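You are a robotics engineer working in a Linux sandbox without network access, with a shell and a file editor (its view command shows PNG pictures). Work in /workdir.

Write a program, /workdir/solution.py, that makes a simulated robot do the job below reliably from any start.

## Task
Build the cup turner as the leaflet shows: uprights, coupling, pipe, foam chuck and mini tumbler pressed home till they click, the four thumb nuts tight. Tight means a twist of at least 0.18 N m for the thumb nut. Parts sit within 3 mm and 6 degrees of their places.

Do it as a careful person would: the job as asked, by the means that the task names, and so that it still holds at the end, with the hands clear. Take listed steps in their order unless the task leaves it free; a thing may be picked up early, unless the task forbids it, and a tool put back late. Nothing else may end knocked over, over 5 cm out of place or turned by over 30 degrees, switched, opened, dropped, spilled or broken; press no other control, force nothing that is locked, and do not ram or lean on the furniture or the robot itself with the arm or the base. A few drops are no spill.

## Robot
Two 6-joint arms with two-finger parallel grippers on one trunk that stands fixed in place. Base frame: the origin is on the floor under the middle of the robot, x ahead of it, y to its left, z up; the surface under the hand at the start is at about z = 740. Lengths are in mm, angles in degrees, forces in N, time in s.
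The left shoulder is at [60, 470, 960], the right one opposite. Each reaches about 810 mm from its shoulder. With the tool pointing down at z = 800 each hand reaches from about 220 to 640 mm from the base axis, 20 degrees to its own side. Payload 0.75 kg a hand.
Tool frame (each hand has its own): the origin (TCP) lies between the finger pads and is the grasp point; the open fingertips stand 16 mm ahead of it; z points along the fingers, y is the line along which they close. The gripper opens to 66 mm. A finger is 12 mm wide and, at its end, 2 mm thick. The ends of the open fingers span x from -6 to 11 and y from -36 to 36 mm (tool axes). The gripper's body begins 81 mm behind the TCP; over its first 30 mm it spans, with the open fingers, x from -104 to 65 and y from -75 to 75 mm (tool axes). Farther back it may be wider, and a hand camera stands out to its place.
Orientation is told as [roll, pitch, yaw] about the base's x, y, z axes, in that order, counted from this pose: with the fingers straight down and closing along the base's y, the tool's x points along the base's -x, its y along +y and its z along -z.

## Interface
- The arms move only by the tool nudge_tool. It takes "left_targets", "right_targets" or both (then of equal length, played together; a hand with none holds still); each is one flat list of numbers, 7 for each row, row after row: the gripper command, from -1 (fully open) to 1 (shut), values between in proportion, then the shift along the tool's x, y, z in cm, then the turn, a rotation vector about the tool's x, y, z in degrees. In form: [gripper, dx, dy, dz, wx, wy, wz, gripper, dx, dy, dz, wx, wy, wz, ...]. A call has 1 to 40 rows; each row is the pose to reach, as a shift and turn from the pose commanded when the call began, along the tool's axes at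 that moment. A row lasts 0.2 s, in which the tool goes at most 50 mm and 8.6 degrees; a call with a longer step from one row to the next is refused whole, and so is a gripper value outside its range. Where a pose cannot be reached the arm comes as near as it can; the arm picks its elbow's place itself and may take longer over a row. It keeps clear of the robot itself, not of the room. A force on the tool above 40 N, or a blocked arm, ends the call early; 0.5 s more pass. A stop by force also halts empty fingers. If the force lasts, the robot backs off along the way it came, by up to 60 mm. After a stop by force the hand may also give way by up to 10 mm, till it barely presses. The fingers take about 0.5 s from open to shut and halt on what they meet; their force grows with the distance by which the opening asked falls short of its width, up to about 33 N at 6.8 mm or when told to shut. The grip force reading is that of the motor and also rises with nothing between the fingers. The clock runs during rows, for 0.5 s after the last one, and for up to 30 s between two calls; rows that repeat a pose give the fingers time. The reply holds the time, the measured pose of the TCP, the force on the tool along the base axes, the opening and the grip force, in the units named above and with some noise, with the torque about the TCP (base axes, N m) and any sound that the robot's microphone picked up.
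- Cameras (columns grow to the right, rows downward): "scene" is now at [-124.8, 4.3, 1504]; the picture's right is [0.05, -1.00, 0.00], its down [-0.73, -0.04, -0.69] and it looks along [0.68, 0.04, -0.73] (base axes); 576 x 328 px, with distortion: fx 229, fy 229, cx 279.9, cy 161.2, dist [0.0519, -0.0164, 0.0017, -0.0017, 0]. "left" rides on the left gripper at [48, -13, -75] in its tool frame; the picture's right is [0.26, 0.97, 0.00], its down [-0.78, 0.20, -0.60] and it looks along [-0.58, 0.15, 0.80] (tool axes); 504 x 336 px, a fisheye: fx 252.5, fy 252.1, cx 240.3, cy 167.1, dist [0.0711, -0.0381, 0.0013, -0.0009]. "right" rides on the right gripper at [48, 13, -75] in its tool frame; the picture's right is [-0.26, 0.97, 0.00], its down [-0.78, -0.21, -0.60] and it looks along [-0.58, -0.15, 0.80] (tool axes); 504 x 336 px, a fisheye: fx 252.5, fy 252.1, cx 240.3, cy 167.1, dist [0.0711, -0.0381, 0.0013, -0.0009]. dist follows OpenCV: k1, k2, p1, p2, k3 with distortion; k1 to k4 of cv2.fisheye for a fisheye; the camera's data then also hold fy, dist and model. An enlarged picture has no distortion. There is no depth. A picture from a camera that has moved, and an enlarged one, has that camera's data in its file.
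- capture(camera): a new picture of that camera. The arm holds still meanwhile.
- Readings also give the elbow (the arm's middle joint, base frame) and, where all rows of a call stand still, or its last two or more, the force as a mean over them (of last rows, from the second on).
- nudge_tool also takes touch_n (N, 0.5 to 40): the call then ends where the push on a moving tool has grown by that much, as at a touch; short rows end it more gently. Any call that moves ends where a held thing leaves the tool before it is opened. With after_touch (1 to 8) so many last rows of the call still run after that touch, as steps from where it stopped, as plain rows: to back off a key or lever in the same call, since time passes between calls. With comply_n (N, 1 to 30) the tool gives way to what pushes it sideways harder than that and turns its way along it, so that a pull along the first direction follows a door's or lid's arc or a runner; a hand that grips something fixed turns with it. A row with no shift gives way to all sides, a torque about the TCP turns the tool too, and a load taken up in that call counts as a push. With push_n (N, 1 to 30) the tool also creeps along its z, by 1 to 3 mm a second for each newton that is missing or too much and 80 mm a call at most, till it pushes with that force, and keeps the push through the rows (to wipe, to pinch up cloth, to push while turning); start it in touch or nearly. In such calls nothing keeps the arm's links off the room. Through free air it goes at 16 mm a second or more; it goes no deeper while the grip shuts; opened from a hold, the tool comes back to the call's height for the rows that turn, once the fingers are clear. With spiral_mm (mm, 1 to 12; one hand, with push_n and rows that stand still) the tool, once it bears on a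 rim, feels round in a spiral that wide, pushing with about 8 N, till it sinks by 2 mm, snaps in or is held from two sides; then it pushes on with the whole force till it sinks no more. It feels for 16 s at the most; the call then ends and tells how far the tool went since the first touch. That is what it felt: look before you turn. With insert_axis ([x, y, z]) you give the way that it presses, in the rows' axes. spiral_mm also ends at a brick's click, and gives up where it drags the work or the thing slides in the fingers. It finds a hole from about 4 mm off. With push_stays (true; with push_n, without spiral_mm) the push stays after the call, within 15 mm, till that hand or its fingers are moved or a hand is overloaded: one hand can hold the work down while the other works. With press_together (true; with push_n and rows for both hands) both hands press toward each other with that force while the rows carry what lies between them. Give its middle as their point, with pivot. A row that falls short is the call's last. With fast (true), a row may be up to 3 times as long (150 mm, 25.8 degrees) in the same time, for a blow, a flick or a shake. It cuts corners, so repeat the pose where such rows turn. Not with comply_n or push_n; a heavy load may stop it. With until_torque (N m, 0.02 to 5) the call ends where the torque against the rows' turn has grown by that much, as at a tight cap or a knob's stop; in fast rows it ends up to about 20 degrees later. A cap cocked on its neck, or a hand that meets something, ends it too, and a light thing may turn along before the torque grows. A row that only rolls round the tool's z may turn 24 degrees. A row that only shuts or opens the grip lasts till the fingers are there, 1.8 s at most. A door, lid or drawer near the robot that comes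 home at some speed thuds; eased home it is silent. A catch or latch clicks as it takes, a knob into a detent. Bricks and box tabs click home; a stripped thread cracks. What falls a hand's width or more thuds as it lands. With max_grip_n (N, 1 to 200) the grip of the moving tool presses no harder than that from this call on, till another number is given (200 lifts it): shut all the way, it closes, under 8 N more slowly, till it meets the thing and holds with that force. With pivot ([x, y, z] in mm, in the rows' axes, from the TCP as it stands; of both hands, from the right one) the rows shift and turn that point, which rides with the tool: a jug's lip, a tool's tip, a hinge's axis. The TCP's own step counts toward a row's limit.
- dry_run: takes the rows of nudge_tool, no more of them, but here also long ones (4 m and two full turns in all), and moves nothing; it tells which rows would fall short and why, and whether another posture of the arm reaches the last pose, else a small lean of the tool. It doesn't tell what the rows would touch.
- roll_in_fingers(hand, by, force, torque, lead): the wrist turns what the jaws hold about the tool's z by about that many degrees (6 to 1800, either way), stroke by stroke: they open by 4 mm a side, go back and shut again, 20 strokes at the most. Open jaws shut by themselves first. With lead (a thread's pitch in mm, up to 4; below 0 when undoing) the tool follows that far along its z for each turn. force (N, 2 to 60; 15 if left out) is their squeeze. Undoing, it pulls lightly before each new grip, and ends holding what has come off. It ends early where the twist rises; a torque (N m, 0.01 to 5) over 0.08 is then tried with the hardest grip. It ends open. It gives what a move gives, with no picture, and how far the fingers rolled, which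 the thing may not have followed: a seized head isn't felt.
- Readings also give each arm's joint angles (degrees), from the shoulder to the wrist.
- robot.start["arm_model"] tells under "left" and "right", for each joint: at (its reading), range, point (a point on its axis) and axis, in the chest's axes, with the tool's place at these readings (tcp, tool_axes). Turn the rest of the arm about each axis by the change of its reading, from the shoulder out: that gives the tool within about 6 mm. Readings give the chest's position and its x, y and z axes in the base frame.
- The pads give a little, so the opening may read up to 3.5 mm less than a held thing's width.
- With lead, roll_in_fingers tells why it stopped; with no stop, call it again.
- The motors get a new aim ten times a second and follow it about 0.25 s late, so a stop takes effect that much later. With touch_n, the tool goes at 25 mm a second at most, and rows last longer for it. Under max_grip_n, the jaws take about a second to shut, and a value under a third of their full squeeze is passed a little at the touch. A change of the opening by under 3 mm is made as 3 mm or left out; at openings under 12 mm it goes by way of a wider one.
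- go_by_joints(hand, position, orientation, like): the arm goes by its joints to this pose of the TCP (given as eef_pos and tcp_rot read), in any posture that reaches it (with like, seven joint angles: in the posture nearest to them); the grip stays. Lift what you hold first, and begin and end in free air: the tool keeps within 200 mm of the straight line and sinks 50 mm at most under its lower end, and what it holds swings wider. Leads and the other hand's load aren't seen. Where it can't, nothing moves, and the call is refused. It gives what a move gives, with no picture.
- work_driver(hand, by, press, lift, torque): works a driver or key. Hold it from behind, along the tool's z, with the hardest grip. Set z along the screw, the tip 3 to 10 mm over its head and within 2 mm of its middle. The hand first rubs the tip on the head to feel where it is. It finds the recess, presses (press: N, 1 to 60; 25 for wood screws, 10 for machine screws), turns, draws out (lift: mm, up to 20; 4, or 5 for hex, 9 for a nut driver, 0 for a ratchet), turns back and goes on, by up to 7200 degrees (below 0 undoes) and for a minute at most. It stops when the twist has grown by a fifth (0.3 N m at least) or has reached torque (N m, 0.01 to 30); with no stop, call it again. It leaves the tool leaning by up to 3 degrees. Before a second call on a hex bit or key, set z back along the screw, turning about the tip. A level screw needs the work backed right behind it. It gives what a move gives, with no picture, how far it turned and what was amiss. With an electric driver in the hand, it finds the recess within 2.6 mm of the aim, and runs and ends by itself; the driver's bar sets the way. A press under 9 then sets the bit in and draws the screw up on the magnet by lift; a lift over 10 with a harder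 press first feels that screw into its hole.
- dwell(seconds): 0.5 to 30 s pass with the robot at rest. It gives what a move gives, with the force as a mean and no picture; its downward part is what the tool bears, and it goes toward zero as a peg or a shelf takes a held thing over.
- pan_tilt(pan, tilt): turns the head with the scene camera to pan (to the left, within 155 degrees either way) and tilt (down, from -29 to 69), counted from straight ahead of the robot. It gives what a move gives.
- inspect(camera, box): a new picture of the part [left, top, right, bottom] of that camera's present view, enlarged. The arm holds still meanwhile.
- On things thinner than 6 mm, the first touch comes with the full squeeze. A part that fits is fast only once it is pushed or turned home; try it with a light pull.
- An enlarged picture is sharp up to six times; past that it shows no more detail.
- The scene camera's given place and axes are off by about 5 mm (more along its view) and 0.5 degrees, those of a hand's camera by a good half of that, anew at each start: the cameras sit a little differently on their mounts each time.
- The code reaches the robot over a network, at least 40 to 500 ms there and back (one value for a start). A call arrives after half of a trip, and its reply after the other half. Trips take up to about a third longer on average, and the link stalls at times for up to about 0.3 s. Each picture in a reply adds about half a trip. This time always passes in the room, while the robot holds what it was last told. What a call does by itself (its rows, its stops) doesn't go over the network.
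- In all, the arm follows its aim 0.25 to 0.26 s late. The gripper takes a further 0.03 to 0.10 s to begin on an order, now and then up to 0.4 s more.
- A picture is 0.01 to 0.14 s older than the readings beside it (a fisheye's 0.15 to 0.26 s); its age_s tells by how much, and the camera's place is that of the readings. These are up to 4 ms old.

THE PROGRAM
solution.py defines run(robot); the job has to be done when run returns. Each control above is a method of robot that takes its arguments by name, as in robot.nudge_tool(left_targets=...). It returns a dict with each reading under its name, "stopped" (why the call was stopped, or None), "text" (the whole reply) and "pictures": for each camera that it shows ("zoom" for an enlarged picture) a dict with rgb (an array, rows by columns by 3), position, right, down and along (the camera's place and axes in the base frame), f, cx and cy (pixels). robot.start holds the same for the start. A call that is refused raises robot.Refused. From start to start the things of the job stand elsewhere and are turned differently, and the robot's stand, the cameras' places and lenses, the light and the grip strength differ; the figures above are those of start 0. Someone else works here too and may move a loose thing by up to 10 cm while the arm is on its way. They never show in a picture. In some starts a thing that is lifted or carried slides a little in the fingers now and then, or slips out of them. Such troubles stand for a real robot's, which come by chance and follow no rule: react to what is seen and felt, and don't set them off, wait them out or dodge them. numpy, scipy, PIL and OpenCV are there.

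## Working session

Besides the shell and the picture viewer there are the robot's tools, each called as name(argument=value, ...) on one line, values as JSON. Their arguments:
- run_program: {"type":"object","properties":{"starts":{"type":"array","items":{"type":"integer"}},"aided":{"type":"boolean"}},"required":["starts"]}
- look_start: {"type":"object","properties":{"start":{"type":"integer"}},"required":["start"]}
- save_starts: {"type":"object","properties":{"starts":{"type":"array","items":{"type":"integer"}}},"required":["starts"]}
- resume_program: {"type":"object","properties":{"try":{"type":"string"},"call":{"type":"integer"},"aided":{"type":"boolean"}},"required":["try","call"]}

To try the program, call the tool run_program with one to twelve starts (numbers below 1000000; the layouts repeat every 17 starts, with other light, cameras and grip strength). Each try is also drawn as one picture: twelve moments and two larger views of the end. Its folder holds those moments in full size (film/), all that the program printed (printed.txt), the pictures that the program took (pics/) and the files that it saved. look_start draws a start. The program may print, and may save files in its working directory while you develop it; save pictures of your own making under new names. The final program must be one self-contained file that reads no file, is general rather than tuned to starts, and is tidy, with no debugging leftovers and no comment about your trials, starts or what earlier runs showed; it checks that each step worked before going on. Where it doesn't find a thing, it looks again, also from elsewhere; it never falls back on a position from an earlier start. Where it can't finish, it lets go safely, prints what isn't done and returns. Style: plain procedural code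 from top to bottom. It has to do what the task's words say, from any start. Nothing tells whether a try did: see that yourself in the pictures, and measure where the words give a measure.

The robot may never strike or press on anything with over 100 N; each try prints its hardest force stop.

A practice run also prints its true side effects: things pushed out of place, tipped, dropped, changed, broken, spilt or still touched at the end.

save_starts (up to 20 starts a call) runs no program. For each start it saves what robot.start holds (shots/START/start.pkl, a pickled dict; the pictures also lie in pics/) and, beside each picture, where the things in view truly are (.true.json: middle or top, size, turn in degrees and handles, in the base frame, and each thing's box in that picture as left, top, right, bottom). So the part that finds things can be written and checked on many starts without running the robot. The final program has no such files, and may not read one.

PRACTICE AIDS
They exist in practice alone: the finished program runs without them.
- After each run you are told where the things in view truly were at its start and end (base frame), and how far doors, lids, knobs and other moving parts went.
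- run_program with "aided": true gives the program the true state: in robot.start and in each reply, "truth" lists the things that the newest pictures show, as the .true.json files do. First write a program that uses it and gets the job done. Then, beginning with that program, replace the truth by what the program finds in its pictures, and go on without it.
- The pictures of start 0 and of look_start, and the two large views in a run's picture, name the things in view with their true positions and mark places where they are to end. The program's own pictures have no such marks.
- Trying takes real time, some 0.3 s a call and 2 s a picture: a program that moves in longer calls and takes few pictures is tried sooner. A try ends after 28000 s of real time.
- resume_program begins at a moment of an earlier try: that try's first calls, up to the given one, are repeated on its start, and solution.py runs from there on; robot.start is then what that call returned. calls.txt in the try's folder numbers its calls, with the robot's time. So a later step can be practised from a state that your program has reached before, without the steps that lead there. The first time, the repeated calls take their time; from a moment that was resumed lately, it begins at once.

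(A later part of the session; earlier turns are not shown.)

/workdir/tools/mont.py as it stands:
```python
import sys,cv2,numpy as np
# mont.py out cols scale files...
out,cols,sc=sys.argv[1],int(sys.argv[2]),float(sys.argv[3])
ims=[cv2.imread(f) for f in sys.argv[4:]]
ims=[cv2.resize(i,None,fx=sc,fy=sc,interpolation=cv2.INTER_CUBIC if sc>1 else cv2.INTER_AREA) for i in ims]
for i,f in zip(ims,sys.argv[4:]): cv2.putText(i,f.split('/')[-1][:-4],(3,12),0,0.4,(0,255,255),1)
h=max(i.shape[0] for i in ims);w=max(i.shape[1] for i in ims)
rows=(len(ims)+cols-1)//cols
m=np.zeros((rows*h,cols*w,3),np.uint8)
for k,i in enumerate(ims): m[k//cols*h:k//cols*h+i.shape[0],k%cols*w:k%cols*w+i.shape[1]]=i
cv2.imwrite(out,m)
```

resume_program(try="runs/020_start0", call=353)

```text
start 0: the program ran to its end; ended at 851 s after 72 calls; force stops 0; side effects: none; picture: runs/021_start0/film.png
truly, at the start (base frame, mm): turner base middle [481.0, 73.0, 753.0], turned -114.0 degrees; motor clamp middle [390.0, 530.0, 764.0], turned -31.0 degrees; thick washer middle [308.0, 497.0, 760.0], turned 91.0 degrees; thick washer middle [309.0, 443.0, 760.0], turned 91.0 degrees; pipe clamp middle [401.0, 426.0, 760.0], turned -89.0 degrees; thick washer middle [310.0, 389.0, 760.0], turned 91.0 degrees; thick washer middle [311.0, 335.0, 760.0], turned 91.0 degrees; gear motor middle [523.0, 351.0, 777.0], turned -180.0 degrees; drip pan middle [406.0, -212.0, 758.0], turned -95.0 degrees; cord peg middle [396.0, -317.0, 786.0], turned 85.0 degrees; cord peg middle [393.0, -353.0, 786.0], turned 85.0 degrees; motor upright middle [520.0, 500.0, 823.0], turned -89.0 degrees; thumb nut middle [340.0, -174.0, 762.0], turned 85.0 degrees; thumb nut middle [306.0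, -130.0, 749.0], turned 86.0 degrees; pipe upright middle [521.0, 428.0, 816.0], turned -89.0 degrees; thumb nut middle [330.0, -282.0, 762.0], turned 85.0 degrees
truly, at the end (base frame, mm): turner base middle [314.0, 104.0, 753.0], turned -97.0 degrees; motor clamp middle [330.0, 228.0, 859.0], turned -97.0 degrees; thick washer middle [369.0, 222.0, 879.0], turned 83.0 degrees; thick washer middle [289.0, 233.0, 879.0], turned 83.0 degrees; pipe clamp middle [401.0, 426.0, 760.0], turned -89.0 degrees; thick washer middle [310.0, 389.0, 760.0], turned 91.0 degrees; thick washer middle [311.0, 335.0, 760.0], turned 91.0 degrees; gear motor middle [328.0, 218.0, 841.0], turned 172.0 degrees; drip pan middle [406.0, -212.0, 758.0], turned -95.0 degrees; cord peg middle [396.0, -317.0, 786.0], turned 85.0 degrees; cord peg middle [393.0, -353.0, 786.0], turned 85.0 degrees; motor upright middle [330.0, 228.0, 820.0], turned -97.0 degrees; thumb nut middle [369.0, 223.0, 888.0], turned 57.0 degrees; thumb nut middle [306.0, -130.0, 749.0], turned 86.0 degrees; pipe upright middle [315.0, 112.0, 814.0], turned -97.0 degrees; thumb nut middle [330.0, -282.0, 762.0], turned 85.0 degrees
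t: 846.8
left_eef_pos: [372.0, 220.4, 903.2]
left_tcp_rot: [-2.5, 5.0, -160.1]
left_force: [0.4, -3.9, -0.1]
left_mean force: [0.93, -3.65, 0.15]
left_wrist_torque: [0.3, 0.08, 0.32]
left_gripper_width: 26.1
left_grip_force: 33.3
left_joint angles: [41.4, 14.0, 0.0, 102.7, -6.2, 63.2, -115.8]
left_elbow: [158.0, 384.1, 1237.0]
right_eef_pos: [216.1, -401.1, 1100.2]
right_tcp_rot: [-0.6, 0.3, -3.3]
right_force: [-0.1, -0.3, -0.1]
right_mean force: [0.09, -0.02, -0.03]
right_wrist_torque: [0.01, 0.04, -0.04]
right_gripper_width: 37.0
right_grip_force: 0.0
right_joint angles: [24.3, -34.6, 0.0, 113.2, -0.4, 102.0, 27.5]
right_elbow: [-50.9, -519.9, 1241.1]
chest position: [-0.0, -0.3, 960.1]
chest axes: [[1.0, 0.0, 0.0], [0.0, 1.0, 0.0001], [0.0, -0.0001, 1.0]]
head pan, tilt: [0.0, 49.9]
stops so far: 1, the hardest at 40 N
```

```bash
cd /workdir; grep -v '  #' runs/021_start0/log.txt | cut -c1-250
```

```text
[354 709s] d12 tcp [367.4 222.3 913.9] F [-1.4  1.6 -1.9] M [-0.08, -0.07, -0.03] w 25.7 g 33.1 [-0.1  0.9 10.9] j5 50.5 dq [ 0.1  1.3  0.4 -0.1  0.1  0.3]
[355 711s] d8 tcp [368.1 221.5 911.5] F [ 2.6 -3.   0.7] M [0.07, 0.07, 0.02] w 25.7 g 33.7 [0.8 0.1 8.4] j5 50.2 dq [ 0.   1.1  0.4  0.1 -0.2 -0.1]
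[356 713s] d5 tcp [368.1 220.6 907.1] F [ 0.6 -1.4 -1.9] M [-0.16, -0.1, -0.01] w 25.7 g 32.9 [ 0.6 -0.8  4.1] j5 50.3 dq [ 0.   1.3  0.3 -0.1 -0.2 -0. ]
[357 715s] d2 tcp [367.9 220.8 904.1] F [ 1.9 -2.5  1.1] M [0.02, 0.07, 0.04] w 25.7 g 33.2 [ 0.4 -0.6  1.1] j5 50.2 dq [-0.   1.4  0.2 -0.  -0.1 -0.1]
[359 715s]    nut height [-0.2 -0.1  5.9] base -89.7
[361 720s] stroke0 60 tcp [367.8 221.5 904.3] F [-1.1  0.5 -4.9] M [-0.07, -0.23, 0.0] w 25.7 g 33.1 [ 0.3 -0.7  1.3] j5 109.5 dq [ 0.   1.1  0.4  0.   0.  -0.7]
[362 724s]   >> nudge_tool None ['left hand out of reach, approached as far as the arm can: row 15 (row 15: joint 6 at its end (1 is at the shoulder); short by 1.0 mm and 14.0 degrees)']
[362 724s]    back tcp [368.1 221.3 904.6] F [ 0.  -0.1 -1.6] M [-0.06, -0.03, -0.01] w 40.9 g 0.1 [-0.3 -1.3  1.6] j5 -175.1 dq [ 0.2  1.1  0.4 -0.3  0.  14.7]
[364 724s]    nut height [-0.2 -0.4 -1.2] base -90.0
[365 730s] stroke1 300 tcp [368.9 222.3 904.2] F [ 2.6 -0.7 -0.5] M [0.26, 0.12, 0.04] w 28.1 g 32.8 [1.3 0.  1.1] j5 123.8 dq [ 0.3  1.1  0.4 -0.1 -0.  13.6]
[366 735s]    back tcp [368.9 221.6 904.5] F [ 0.6  0.8 -0.3] M [-0.01, -0.01, -0.05] w 40.9 g 0.1 [ 0.5 -1.   1.5] j5 -174.7 dq [ 0.3  1.1  0.3 -0.3 -0.  15.1]
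[367 739s] stroke2 300 tcp [368.9 222.  904.3] F [2.  0.2 0. ] M [0.06, 0.03, 0.04] w 27.7 g 32.3 [ 1.3 -0.3  1.2] j5 123.6 dq [ 0.3  1.2  0.3 -0.1  0.  13.4]
[368 743s]    back tcp [368.4 221.3 904.4] F [-1.1  0.9 -0.6] M [-0.07, 0.0, -0.04] w 40.6 g 0.0 [-0.  -1.3  1.4] j5 -175.3 dq [ 0.2  1.1  0.3 -0.3  0.  14.5]
[370 743s]    nut height [-0.3 -0.2  3. ] base -90.0
[371 750s] stroke3 300 tcp [369.3 222.1 904.5] F [-0.7  1.3  0. ] M [0.13, -0.09, -0.01] w 27.1 g 32.9 [ 1.7 -0.2  1.4] j5 123.8 dq [ 0.4  1.1  0.4 -0.2 -0.1 13.6]
[372 754s]    back tcp [369.  221.6 904.7] F [-0.9  0.9 -0.8] M [0.05, 0.02, -0.02] w 41.2 g 0.1 [ 0.6 -0.9  1.6] j5 -174.8 dq [ 0.3  1.1  0.3 -0.2 -0.  15. ]
[373 758s] stroke4 300 tcp [369.3 222.1 904.5] F [ 1.  -1.2  0.3] M [0.39, -0.05, 0.04] w 26.4 g 32.5 [ 1.6 -0.3  1.5] j5 124.0 dq [ 0.4  1.1  0.3 -0.3  0.  13.8]
[374 762s]    back tcp [368.7 222.  904.6] F [-1.8  1.2 -0.8] M [-0.07, -0.1, -0.02] w 41.2 g 0.0 [ 0.4 -0.6  1.6] j5 -174.6 dq [ 0.3  1.1  0.3 -0.3  0.1 15.2]
[376 762s]    nut height [0.5 0.2 2.2] base -90.1
[377 769s] stroke5 300 tcp [368.9 222.6 904.7] F [0.9 1.5 1.2] M [0.25, 0.04, 0.07] w 26.1 g 32.9 [1.3 0.3 1.6] j5 123.8 dq [ 0.3  1.   0.4 -0.1  0.  13.6]
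[378 773s]    back tcp [368.4 222.2 904.8] F [-2.4  1.6 -1.6] M [-0.11, -0.1, 0.01] w 41.2 g 0.1 [ 0.1 -0.4  1.8] j5 -174.5 dq [ 0.3  1.   0.4 -0.3  0.1 15.3]
[379 777s] stroke6 300 tcp [369.4 222.9 904.9] F [ 0.5  1.2 -0.1] M [0.4, -0.05, 0.02] w 26.1 g 32.9 [1.8 0.6 1.8] j5 124.1 dq [ 0.4  1.   0.4 -0.1  0.  13.9]
[380 781s]    back tcp [368.9 221.9 904.9] F [ 1.8 -0.4  0.4] M [0.03, -0.01, 0.01] w 40.9 g 0.0 [ 0.5 -0.7  1.9] j5 -174.8 dq [ 0.3  1.1  0.3 -0.3  0.  15.1]
[382 781s]    nut height [0.4 0.1 0.1] base -89.5
[383 789s]   >> nudge_tool stopped in row 15 (left hand): the torque grew by the amount asked; the commanded pose is now the measured one ['stopped in row 15 (left hand): the torque grew by the amount asked; the commanded pose is now the measured one
[383 789s] 
[383 789s] stroke7 300 tcp [368.9 222.8 905.2] F [ 1.2 -0.8  0.7] M [0.13, 0.18, -0.14] w 26.1 g 33.4 [1.3 0.5 2.1] j5 121.9 dq [ 0.4  1.   0.4 -0.2  0.1  0. ]
[385 789s]    nut height [-0.  0.  0.] base -89.3
[386 793s] open tcp [369.2 222.8 905. ] F [ 2.3 -0.5  0.7] M [0.07, 0.07, -0.02] w 40.9 g 0.0 [1.7 0.5 2. ] j5 120.9 dq [ 0.3  1.   0.4 -0.  -0.  -1. ]
[388 796s] shut tcp [368.9 222.7 905.3] F [-1.3  1.3  0.4] M [-0.29, -0.13, -0.07] w 26.1 g 32.9 [1.4 1.1 2.2] j5 61.1 dq [ 0.4  1.   0.4 -0.1  0.1 -0.8]
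[390 799s] tighten0 tcp [369.  222.7 905.1] F [-0.4  0.7  0.1] M [-0.13, -0.2, 0.1] w 26.1 g 33.4 [1.6 1.1 2. ] j5 64.3 dq [ 0.4  1.   0.3 -0.1  0.2 -1.6]
[392 802s] tighten1 tcp [369.  222.9 904.9] F [-0.1  0.3 -0.3] M [-0.17, -0.22, 0.14] w 26.1 g 33.3 [1.6 1.3 1.8] j5 68.2 dq [ 0.4  1.   0.4 -0.1  0.1 -1.7]
[394 806s] tighten2 tcp [369.1 223.  904.8] F [-1.   0.6 -0.1] M [-0.06, -0.18, 0.16] w 26.1 g 33.4 [1.7 1.3 1.7] j5 71.9 dq [ 0.4  1.1  0.3 -0.2  0.1 -1.9]
[396 809s] tighten3 tcp [369.  223.1 904.9] F [-1.2  0.4  0.3] M [0.14, -0.1, 0.18] w 26.1 g 32.8 [1.6 1.3 1.8] j5 75.9 dq [ 0.4  1.   0.4 -0.2  0.2 -2. ]
[398 809s]    nut height [-0.1  0.1  0.9] base -88.9
[400 814s] tighten4 tcp [368.9 223.1 904.9] F [ 1.1 -1.4  0.6] M [0.06, 0.19, 0.29] w 26.1 g 32.9 [1.4 1.3 1.8] j5 79.6 dq [ 0.4  1.   0.4 -0.1  0.2 -2.3]
[402 817s] tighten5 tcp [368.9 223.1 904.8] F [-0.3 -0.3  0.6] M [0.15, 0.06, 0.3] w 26.1 g 32.8 [1.5 1.2 1.7] j5 83.6 dq [ 0.4  1.   0.4 -0.2  0.2 -2.3]
[404 820s] tighten6 tcp [368.9 223.1 904.9] F [-0.9  0.2  0.3] M [0.16, -0.04, 0.31] w 26.1 g 33.0 [1.4 1.3 1.9] j5 87.4 dq [ 0.5  1.1  0.3 -0.2  0.3 -2.5]
[406 823s] tighten7 tcp [368.8 223.1 904.8] F [ 0.7 -1.3  0.5] M [0.05, 0.1, 0.39] w 26.1 g 32.6 [1.3 1.2 1.7] j5 91.2 dq [ 0.4  1.1  0.3 -0.2  0.3 -2.6]
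[408 823s]    nut height [0.2 0.3 1. ] base -88.9
[410 829s] tighten8 tcp [368.8 223.2 904.8] F [-0.4 -0.4 -0.3] M [0.12, -0.06, 0.37] w 26.1 g 32.8 [1.3 1.2 1.8] j5 95.4 dq [ 0.5  1.1  0.3 -0.2  0.3 -2.5]
[412 832s] tighten9 tcp [369.  223.4 904.5] F [ 0.2 -0.9  3.7] M [0.04, 0.06, 0.48] w 26.1 g 33.1 [1.5 1.4 1.5] j5 99.0 dq [ 0.5  1.1  0.4 -0.3  0.2 -2.8]
[414 835s] tighten10 tcp [368.9 223.5 904.6] F [ 0.2 -1.   1.5] M [0.06, 0.06, 0.53] w 26.1 g 33.0 [1.4 1.4 1.5] j5 103.0 dq [ 0.6  1.   0.4 -0.4  0.1 -2.9]
[416 839s] tighten11 tcp [368.7 222.6 904.7] F [ 2.  -3.1 -0.1] M [0.19, 0.22, 0.32] w 26.1 g 33.1 [1.1 0.3 1.7] j5 107.9 dq [ 0.5  1.   0.5 -0.5 -0.  -2. ]
[418 839s]    nut height [-0. -0.  0.] base -90.6
[420 844s] tighten12 tcp [368.5 222.  904.6] F [ 0.8 -1.7 -0.1] M [-0.16, 0.05, 0.45] w 26.1 g 32.9 [ 1.  -0.3  1.5] j5 111.3 dq [ 0.4  1.   0.5 -0.4 -0.1 -2.6]
[422 847s] tighten13 tcp [368.3 221.5 904.5] F [ 0.9 -3.6  0.1] M [0.3, 0.08, 0.32] w 26.1 g 33.3 [ 0.7 -0.9  1.4] j5 115.7 dq [ 0.3  1.1  0.4 -0.4 -0.1 -2.2]
[425 848s]    nut height [0. 0. 0.] base -96.9
[425 848s] SAVED end real 263 cpu 7 {'real_nudge_tool': 145, 'n_nudge_tool': 38, 'real_inspect': 33, 'n_inspect': 20, 'real_dwell': 35, 'n_dwell': 14}
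```

```bash
cd /workdir; python3 tools/mont.py /tmp/m.png 3 0.9 runs/020_start0/ov/00{7,8}.jpg runs/021_start0/ov/00{2,4,6}.jpg runs/021_start0/ov/012.jpg
```

```text
(no output)
```

View /tmp/m.png

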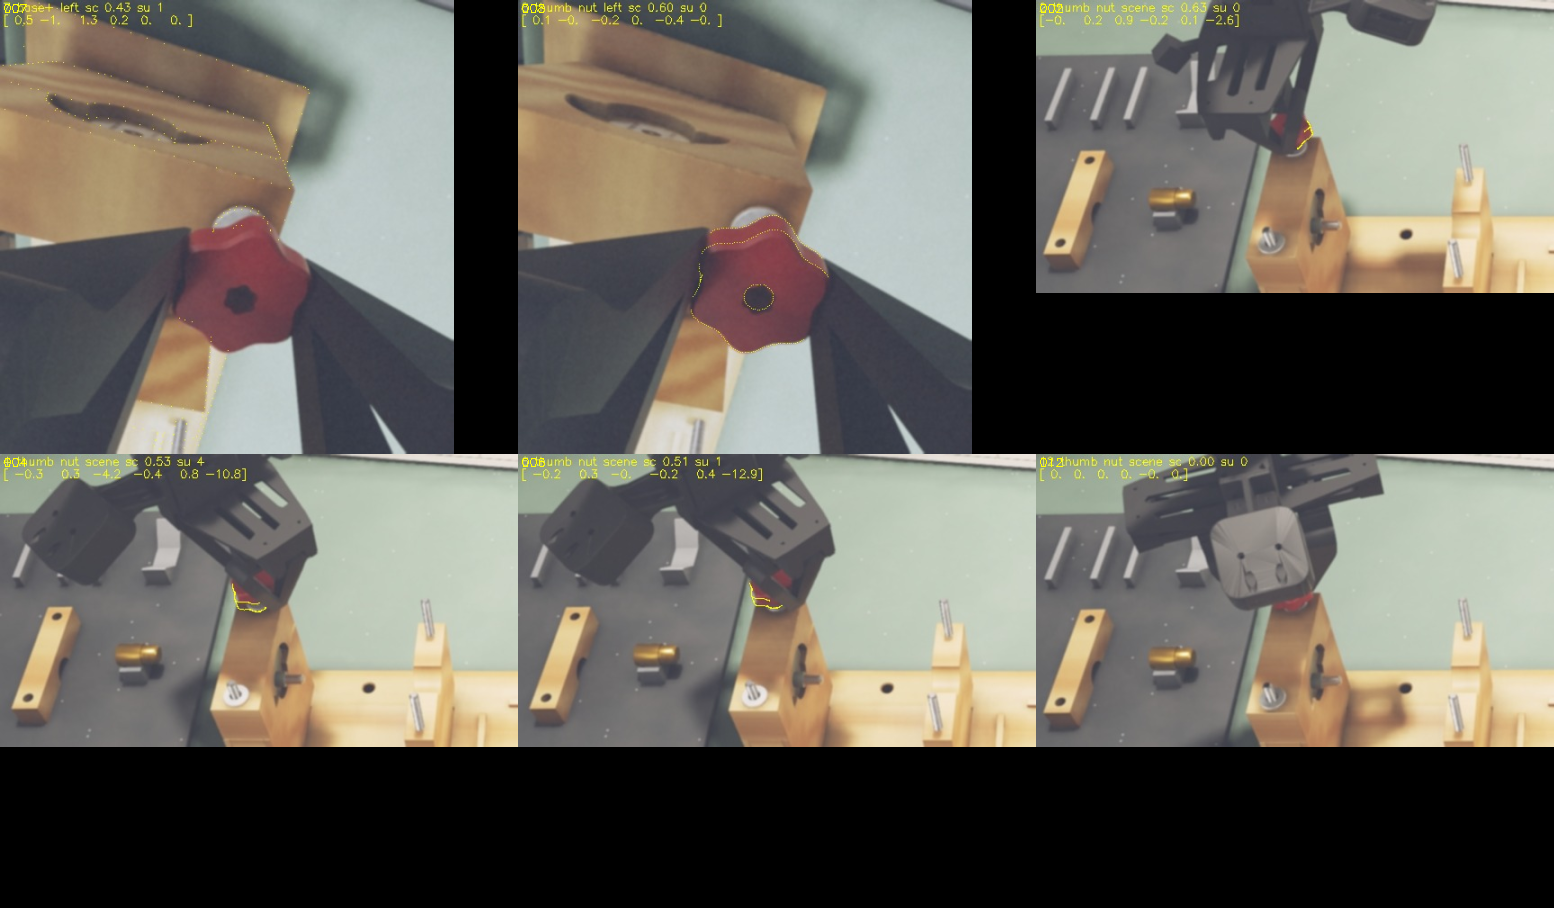

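```bash
cd /workdir; ls; wc -l src/*.py; cat build.sh
```

```text
__pycache__
build.sh
core.py
core0.py
dev.py
lib0.py
pics
runs
shots
solution.py
src
start0
tools
   99 src/a_head.py
  153 src/b_solids.py
  122 src/c_parts.py
  140 src/d_vision.py
  191 src/e_arms.py
  141 src/f_paths.py
  204 src/g_look.py
  143 src/h_survey.py
  173 src/i_grips.py
  136 src/j_handle.py
   89 src/k_base.py
  148 src/l_fit.py
   36 src/m_run.py
 1775 total
#!/bin/sh
cd /workdir; cat src/[a-z]_*.py > core.py
```

```bash
cd /workdir; cat src/a_head.py src/b_solids.py src/c_parts.py
```

```text
"""Builds the cup turner in the order of its leaflet.

Lengths are in mm and angles in degrees. A pose is a 4 x 4 matrix; most helpers also take stacks of poses.
Every part has a solid model, whose edges are fitted to enlarged pictures to tell where the part is.
"""
import itertools

import cv2
import numpy as np
from scipy.spatial import ConvexHull
from scipy.spatial.transform import Rotation

X, Y, Z = np.eye(3)
HANDS = ("left", "right")

world = {}      # the robot, the table, the cameras' data and the list of things
arms = {}       # for each hand: its calibration, its last command and reading, and what it holds


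class Setback(Exception):
    """A step did not go as planned."""


# ---------------------------------------------------------------- poses

def norm(v):
    return np.linalg.norm(v, axis=-1)


def unit(v):
    return v / (norm(v)[..., None] + 1e-12)


def pose(rotation=np.eye(3), position=(0, 0, 0)):
    T = np.zeros(np.broadcast_shapes(np.shape(rotation)[:-2], np.shape(position)[:-1]) + (4, 4))
    T[..., :3, :3], T[..., :3, 3], T[..., 3, 3] = rotation, position, 1
    return T


def shift(*offset):
    return pose(position=offset[0] if len(offset) == 1 else offset)


def spin(axis, degrees):
    """The rotation matrices for one angle or many."""
    return Rotation.from_rotvec(np.multiply.outer(degrees, unit(np.asarray(axis, float))), degrees=True).as_matrix()


def turn(axis, degrees, centre=(0, 0, 0)):
    R = spin(axis, degrees)
    return pose(R, centre - R @ centre)


def inverse(T):
    return np.linalg.inv(T)


def apply(T, points):
    points = np.asarray(points, float)
    if points.ndim == 1:
        return T[..., :3, :3] @ points + T[..., :3, 3]
    return points @ np.swapaxes(T[..., :3, :3], -1, -2) + T[..., None, :3, 3]


def from_vector(v):
    """The pose of a shift v[:3] and a rotation vector v[3:]."""
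    return pose(Rotation.from_rotvec(v[..., 3:], degrees=True).as_matrix(), v[..., :3])


def to_vector(T):
    return np.concatenate([T[..., :3, 3], Rotation.from_matrix(T[..., :3, :3]).as_rotvec(degrees=True)], -1)


def moved(T, pivot, step):
    """Pose T after a shift step[:3] and a turn step[3:] about the pivot."""
    return shift(pivot) @ from_vector(step) @ shift(-pivot) @ T


def step_between(A, B, point):
    """The step that takes pose A to pose B, counted at a point of the moving frame."""
    return np.r_[apply(B, point) - apply(A, point), to_vector(B @ inverse(A))[3:]]


def angle_between(a, b):
    return np.degrees(np.arccos(np.clip((unit(a) * unit(b)).sum(-1), -1, 1)))


def aligning(a, b, centre=(0, 0, 0)):
    """The shortest turn about centre that takes direction a to direction b."""
    axis = np.cross(a, b)
    return turn(axis if norm(axis) > 1e-6 else np.cross(a, Y if abs(a[1]) < 0.9 else X), angle_between(a, b), centre)


def heading(T):
    return np.degrees(np.arctan2(T[..., 1, 0], T[..., 0, 0]))


def wrapped(degrees):
    return (degrees + 180) % 360 - 180

# ---------------------------------------------------------------- solid models

CELL = 0.2
AXES = {"x": [1, 2, 0], "y": [2, 0, 1], "z": [0, 1, 2]}


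def distance_field(outline):
    corner = outline.min(0) - 10
    size = np.ceil((outline.max(0) + 10 - corner) / CELL).astype(int)
    inside = np.zeros(size[::-1], np.uint8)
    cv2.fillPoly(inside, [np.round((outline - corner) / CELL * 16).astype(np.int32)], 1, shift=4)
    field = cv2.distanceTransform(1 - inside, cv2.DIST_L2, 5) - cv2.distanceTransform(inside, cv2.DIST_L2, 5)
    return corner, (field + inside) * CELL


def prism(axis, outline, low, high, cut=False):
    """An outline drawn across an axis (y-z for x, z-x for y, x-y for z), reaching from low to high along it."""
    outline = np.array(outline, float)
    rings = np.stack([np.c_[outline, np.full(len(outline), float(h))] for h in (low, high)])
    return dict(order=AXES[axis], centre=None, span=(low, high), field=distance_field(outline), rings=rings, cut=cut)


def lathe(axis, profile, centre=(0, 0)):
    """A body of revolution; its profile lists (place along the axis, radius)."""
    profile = np.array(profile, float)
    rings = np.stack([np.c_[arc(centre, r, 0, 352.5, 48), np.full(48, h)] for h, r in profile])
    outline = np.r_[profile, profile[::-1] * [1, -1]]
    return dict(order=AXES[axis], centre=np.array(centre, float), field=distance_field(outline), rings=rings, cut=False)


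def wedge(near, far):
    """A convex body between two matching rings of corners."""
    rings = np.array([near, far], float)
    return dict(order=AXES["z"], planes=ConvexHull(rings.reshape(-1, 3)).equations, rings=rings, cut=False)


def box(x, y, z, cut=False):
    return prism("z", [(x[0], y[0]), (x[1], y[0]), (x[1], y[1]), (x[0], y[1])], *z, cut)


def rod(axis, radius, low, high, centre=(0, 0), cut=False):
    return prism(axis, arc(centre, radius, 0, 352.5, 48), low, high, cut)


def arc(centre, radius, first, last, count=17):
    a = np.radians(np.linspace(first, last, count))
    return np.c_[np.cos(a), np.sin(a)] * radius + centre


def rounded(half_x, half_y, radius):
    signs = [(1, 1), (-1, 1), (-1, -1), (1, -1)]
    return np.vstack([arc(np.multiply(s, (half_x - radius, half_y - radius)), radius, 90 * k, 90 * k + 90, 7)
                      for k, s in enumerate(signs)])


def piece_distance(piece, points):
    if "planes" in piece:
        return (points @ piece["planes"][:, :3].T + piece["planes"][:, 3]).max(-1)
    a, b, c = (points[..., k] for k in piece["order"])
    if piece["centre"] is not None:
        a, b = c, np.hypot(a - piece["centre"][0], b - piece["centre"][1])
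    corner, field = piece["field"]
    a, b = (a - corner[0]) / CELL, (b - corner[1]) / CELL
    i, j = np.clip(a, 0, field.shape[1] - 1), np.clip(b, 0, field.shape[0] - 1)
    d = field[(j + 0.5).astype(int), (i + 0.5).astype(int)] + CELL * np.hypot(a - i, b - j)
    if piece["centre"] is not None:
        return d
    beyond = np.maximum(piece["span"][0] - c, c - piece["span"][1])
    return np.where(np.minimum(d, beyond) > 0, np.hypot(d, beyond), np.maximum(d, beyond))


def distance(model, points):
    """Signed distance of points, given in the model's frame, from its surface."""
    total = np.full(points.shape[:-1], 1e3)
    for piece in model["pieces"]:
        d = piece_distance(piece, points)
        total = np.maximum(total, -d) if piece["cut"] else np.minimum(total, d)
    return total


def piece_edges(piece, step):
    """Points along the edges of a piece's mesh: place, direction and the normals of the two faces that meet there."""
    ring = piece["rings"][..., np.argsort(piece["order"])]
    onward = np.roll(ring, -1, 1)
    faces = unit(np.cross(onward[1:] - ring[:-1], ring[1:] - onward[:-1]))
    cap = unit(np.cross(ring[0], onward[0]).sum(0)) * np.ones_like(ring[:1])
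    capped = np.r_[cap, -faces, -cap]
    lines = [(ring, onward, capped[:-1], capped[1:]), (ring[:-1], ring[1:], faces, np.roll(faces, 1, 1))]
    first, last, left, right = (np.concatenate([line[k].reshape(-1, 3) for line in lines]) for k in range(4))
    length = norm(last - first)
    ends = np.cumsum(length)
    places = np.arange(step / 2, ends[-1], step)
    k = np.searchsorted(ends, places)
    points = last[k] + (first - last)[k] * ((ends[k] - places) / length[k])[:, None]
    return points, unit(last - first)[k], left[k], right[k]


def with_bounds(model, points):
    low, high = points.min(0), points.max(0)
    return dict(model, low=low, high=high, middle=(low + high) / 2, radius=norm(high - low) / 2,
                corners=np.array(list(itertools.product(*zip(low, high)))))


def solid(pieces, step=1.0, shown=lambda points: True):
    """A model made of pieces that are added or cut away in turn; shown picks the edges that pictures show well."""
    for piece in pieces:
        if piece["cut"]:
            beyond = (piece["rings"] + [[-0.5 * Z], [0.5 * Z]])[..., np.argsort(piece["order"])]
            mouths = np.median(distance(dict(pieces=pieces[:1]), beyond), 1) > 0
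            piece["span"] = piece["span"] + mouths * np.array([-30, 30])
    edges = [piece_edges(piece, step) for piece in pieces]
    points, along, left, right = (np.concatenate(column) for column in zip(*edges))
    circle = arc((0, 0), 0.7, 11.25, 348.75, 16)
    around = points[:, None] + circle[:, :1] * left[:, None] + circle[:, 1:] * np.cross(along, left)[:, None]
    filled = (distance(dict(pieces=pieces), around) < 0).mean(1)
    sharp = (left * right).sum(1) < 0.85
    square = (left * right).sum(1) < 0.3
    cut = np.concatenate([np.full(len(e[0]), piece["cut"]) for e, piece in zip(edges, pieces)])
    real = (filled > 0.05) & (filled < 0.95) & ~(square & (np.abs(filled - 0.5) < 0.1)) & (sharp | ~cut)
    k = real & shown(points)
    return with_bounds(dict(pieces=pieces, points=points[k], along=along[k], left=left[k], right=right[k], sharp=sharp[k],
                            length=np.full(k.sum(), step), hull=points[real][ConvexHull(points[real]).vertices]), points[real])


def group(members):
    """One model for several (model, pose) that move together."""
    model = dict(members=members)
    for key in ("points", "hull"):
        model[key] = np.concatenate([apply(T, m[key]) for m, T in members])
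    for key in ("along", "left", "right"):
        model[key] = np.concatenate([m[key] @ T[:3, :3].T for m, T in members])
    for key in ("sharp", "length"):
        model[key] = np.concatenate([m[key] for m, _ in members])
    return with_bounds(model, model["hull"])


def hidden_by(model, place, points, eye, fringe=-0.3):
    """Which points a model at a place hides from the eye; a fringe widens it."""
    if "members" in model:
        return np.any([hidden_by(m, place @ T, points, eye, fringe) for m, T in model["members"]], 0)
    points, eye = apply(inverse(place), points), apply(inverse(place), eye)
    way = eye - points
    way[np.abs(way) < 1e-6] = 1e-6
    a, b = (model["low"] - 1 - points) / way, (model["high"] + 1 - points) / way
    enter = np.maximum(np.minimum(a, b).max(1), 0.8 / norm(way))
    leave = np.minimum(np.maximum(a, b).min(1), 1)
    hidden = leave > enter
    if hidden.any():
        shares = enter[hidden, None] + (leave - enter)[hidden, None] * np.linspace(0, 1, 30) ** 1.5
        samples = points[hidden, None] + shares[..., None] * way[hidden, None]
        hidden[hidden] = distance(model, samples).min(1) < fringe
    return hidden


# ---------------------------------------------------------------- the parts

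BASE_TOP, AXIS_HEIGHT, TENON, STUD_Y = 22.0, 79.7, 16.0, 40.0
MOTOR_X, PIPE_X, PAN_X, PEG_X, PEG_Y = -125.0, -8.0, 85.0, -65.5, 48.0
SIDES = (1, -1)


def off_the_ground(points):
    return points[:, 2] > 0.5


def base_model():
    pieces = [box((-160, 160), (-65, 65), (0, BASE_TOP))]
    pieces += [box((x - half, x + half), (-30.35, 30.35), (BASE_TOP - TENON, BASE_TOP), True) for x, half in ((MOTOR_X, 16.4), (PIPE_X, 10.4))]
    for s in SIDES:
        pieces += [rod("z", 4.4, 4, BASE_TOP, (PEG_X, s * PEG_Y), True),
                   box(sorted((PAN_X + s * 56.8, PAN_X + s * 61.8)), (-21.6, 21.6), (BASE_TOP, 26)),
                   box((PAN_X - 39.6, PAN_X + 39.6), sorted((s * 30, s * 35)), (BASE_TOP, 26))]
    return solid(pieces, 1.5, off_the_ground)


def upright_model(layers, height):
    """An upright of layers (from x, to x, the groove's radius), with two studs."""
    side = np.array([(28, -TENON), (30, 2 - TENON), (30, 0), (50, 0), (50, AXIS_HEIGHT)])
    pieces = [prism("x", np.r_[side, arc((0, AXIS_HEIGHT), groove, 0, -180), side[::-1] * [-1, 1]], low, high) for low, high, groove in layers]
    top = height - TENON
    return solid(pieces + [lathe("z", [(AXIS_HEIGHT, 3), (top - 1, 3), (top, 2.2)], (0, s * STUD_Y)) for s in SIDES])


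def clamp_model(half, height, groove):
    outline = np.r_[[(50, 0), (50, height), (-50, height), (-50, 0)], arc((0, 0), groove, 180, 0)]
    return solid([prism("x", outline, -half, half)] + [rod("z", 3.75, 0, height, (0, s * STUD_Y), True) for s in SIDES])


def nut_model():
    star = arc((0, 0), 1, 0, 355, 72) * (14.25 + 1.25 * np.cos(np.radians(30 * np.arange(72))))[:, None]
    return solid([prism("z", star, 7.6, 16), rod("z", 8, 0, 7.6), rod("z", 3.15, 0, 16, cut=True)], 0.5)


def round_model(profile, bore=None, step=1.0):
    """A part that is round about z; a bore (radius, depth) opens at z = 0."""
    return solid([lathe("z", profile)] + ([rod("z", bore[0], 0, bore[1], cut=True)] if bore else []), step)


def tray_model(holders):
    pieces = [prism("z", rounded(115, 150, 2), 0, 9)]
    pieces += [box((x - a, x + a), (y - b, y + b), (9, height)) for x, y, a, b, height in holders]
    return solid(pieces, 3, lambda points: (points[:, 2] > 8) & (np.abs(points[:, :2] / [113, 148]).max(1) > 1))


MODELS = {
    "leaflet": solid([prism("y", [(0, 0), (262, 152), (0, 250)], -212, 212)], 4, lambda points: points[:, 0] < 0.6 * points[:, 2] + 2),
    "base": base_model(),
    "cord peg": round_model([(0, 3), (1, 4), (69, 4), (70, 3)]),
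    "drip pan": solid([prism("z", rounded(55, 28, 5), 0, 18), prism("z", rounded(53, 26, 3), 2, 18, True)]),
    "motor upright": upright_model([(-16, -11.7, 14.1), (-11.7, 11.7, 25.7), (11.7, 16, 14.1)], 149),
    "pipe upright": upright_model([(-10, 10, 11.2)], 135),
    "motor": round_model([(0, 23.4), (1.6, 25), (20.4, 25), (22, 23.4), (22, 4.9), (29, 4.9), (29, 3.45), (41, 3.45), (42, 2.5)]),
    "motor clamp": clamp_model(16, 36, 25.5),
    "pipe clamp": clamp_model(10, 22, 11.2),
    "washer": round_model([(0, 8.2), (3, 8.2)], (3.85, 3), 0.4),
    "thumb nut": nut_model(),
    "coupling": round_model([(0, 9), (20, 9), (20, 7.55), (30, 7.55), (32, 6.3)], (4.2, 14), 0.5),
    "pipe": round_model([(0, 13.3), (19.5, 13.3), (19.5, 10.7), (185, 10.7), (186, 9.7)], (8, 186), 1.5),
    "foam chuck": round_model([(0, 22), (38, 22), (44, 18.6)], (12, 36)),
    "tumbler": round_model([(0, 26), (77, 26), (80, 23)], (23, 76)),
    "left tray": tray_model([(x, 89, 3, 30, 23) for x in (-100, -60, -22, 6)] + [(69, 89, 10, 30, 25), (64, -31, 8, 13, 27)]),
    "right tray": tray_model([(74, -50, 34, 13, 21)] + [(x, -120, 6, 6, 14) for x in (-81, -27, 27, 81)]
                             + [(x, 38, 3, 28, 26) for x in (-86, -62, 18, 77)] + [(x, 116, 3, 15, 27) for x in (-65, 63)]),
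}

# How many turns about its z leave a part as it was.
ROUND = 24
SYMMETRY = {"left tray": 2, "right tray": 2, "drip pan": 2, "motor upright": 2, "pipe upright": 2, "motor clamp": 2, "pipe clamp": 2,
            "thumb nut": 6, **dict.fromkeys(("cord peg", "motor", "washer", "coupling", "pipe", "foam chuck", "tumbler"), ROUND)}

# The ways a part can lie: which of its directions is up.
UPRIGHT, INVERTED, ON_FACE, ON_EDGE = (0, 0, 1), (0, 0, -1), (1, 0, 0), (0, 1, 0)
RESTS = {
    **dict.fromkeys(("leaflet", "base", "left tray", "right tray", "washer"), [UPRIGHT]),
    **dict.fromkeys(("motor upright", "pipe upright"), [UPRIGHT, ON_FACE, ON_EDGE]),
    **dict.fromkeys(("motor clamp", "pipe clamp"), [UPRIGHT, INVERTED, ON_FACE, ON_EDGE]),
    **dict.fromkeys(("coupling", "foam chuck", "tumbler"), [ON_FACE, UPRIGHT, INVERTED]),
    "drip pan": [UPRIGHT, INVERTED, ON_EDGE, ON_FACE], "cord peg": [ON_FACE], "pipe": [(1, 0, 0.015)],
    "motor": [ON_FACE, UPRIGHT, (0.69, 0, -0.72)], "thumb nut": [UPRIGHT, INVERTED, ON_EDGE, (0, 0.81, 0.59)],
}

LYING = turn(Y, 90)

# Where the parts are kept, in their tray's frame.
TRAYS = {
    "left tray": [("motor upright", shift(-80, 89, 9 + TENON)), ("pipe upright", shift(-8, 89, 9 + TENON)),
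                  ("motor", shift(48, 89, 37) @ LYING), ("coupling", shift(52, -31, 30) @ LYING),
                  ("motor clamp", shift(-80, -31, 9)), ("pipe clamp", shift(-8, -31, 9))]
                 + [("washer", shift(x, -123, 19)) for x in (-81, -27, 27, 81)],
    "right tray": [("drip pan", shift(-50, -50, 9)), ("foam chuck", shift(-95, 38, 35) @ LYING),
                   ("tumbler", shift(7, 38, 39) @ LYING), ("pipe", shift(-96, 116, 32) @ LYING)]
                  + [("cord peg", shift(x, -50, 11)) for x in (56, 92)]
                  + [("thumb nut", shift(x, -120, 14)) for x in (-81, -27, 27, 81)],
}

FINGER_X, FINGER_TIP = 3.0, 16.0
TIP = np.array([FINGER_X, 0, FINGER_TIP])


def finger_section(side, back):
    """The corners of a shut finger's cross-section, some way back from its tip."""
    inner, outer = (4.73 + 0.36 * back, 0.1 + 0.099 * back), (4.73 + 0.208 * back, 2.5 + 0.421 * back)
    corners = [(FINGER_X + s * half, side * y, FINGER_TIP - back) for s, (half, y) in ((-1, inner), (1, inner), (1, outer), (-1, outer))]
    return corners[::-side]


FINGERS = [solid([wedge(finger_section(s, 0), finger_section(s, 60)), box((-25, 31), sorted((6 * s, 32 * s)), (-75, -42))],
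                 0.5, lambda points: points[:, 2] > -25) for s in SIDES]
PALM = solid([box((-22, 22), (-75, 75), (-97, -72)), box((-112, 15), (-28, 28), (-135, -85)), box((38, 58), (-23, 23), (-90, -70)),
              box((-38, 38), (-38, 38), (-230, -97))], 8)


def fingers(opening):
    return group([(model, shift(0, s * opening / 2, 0)) for model, s in zip(FINGERS, SIDES)])
```

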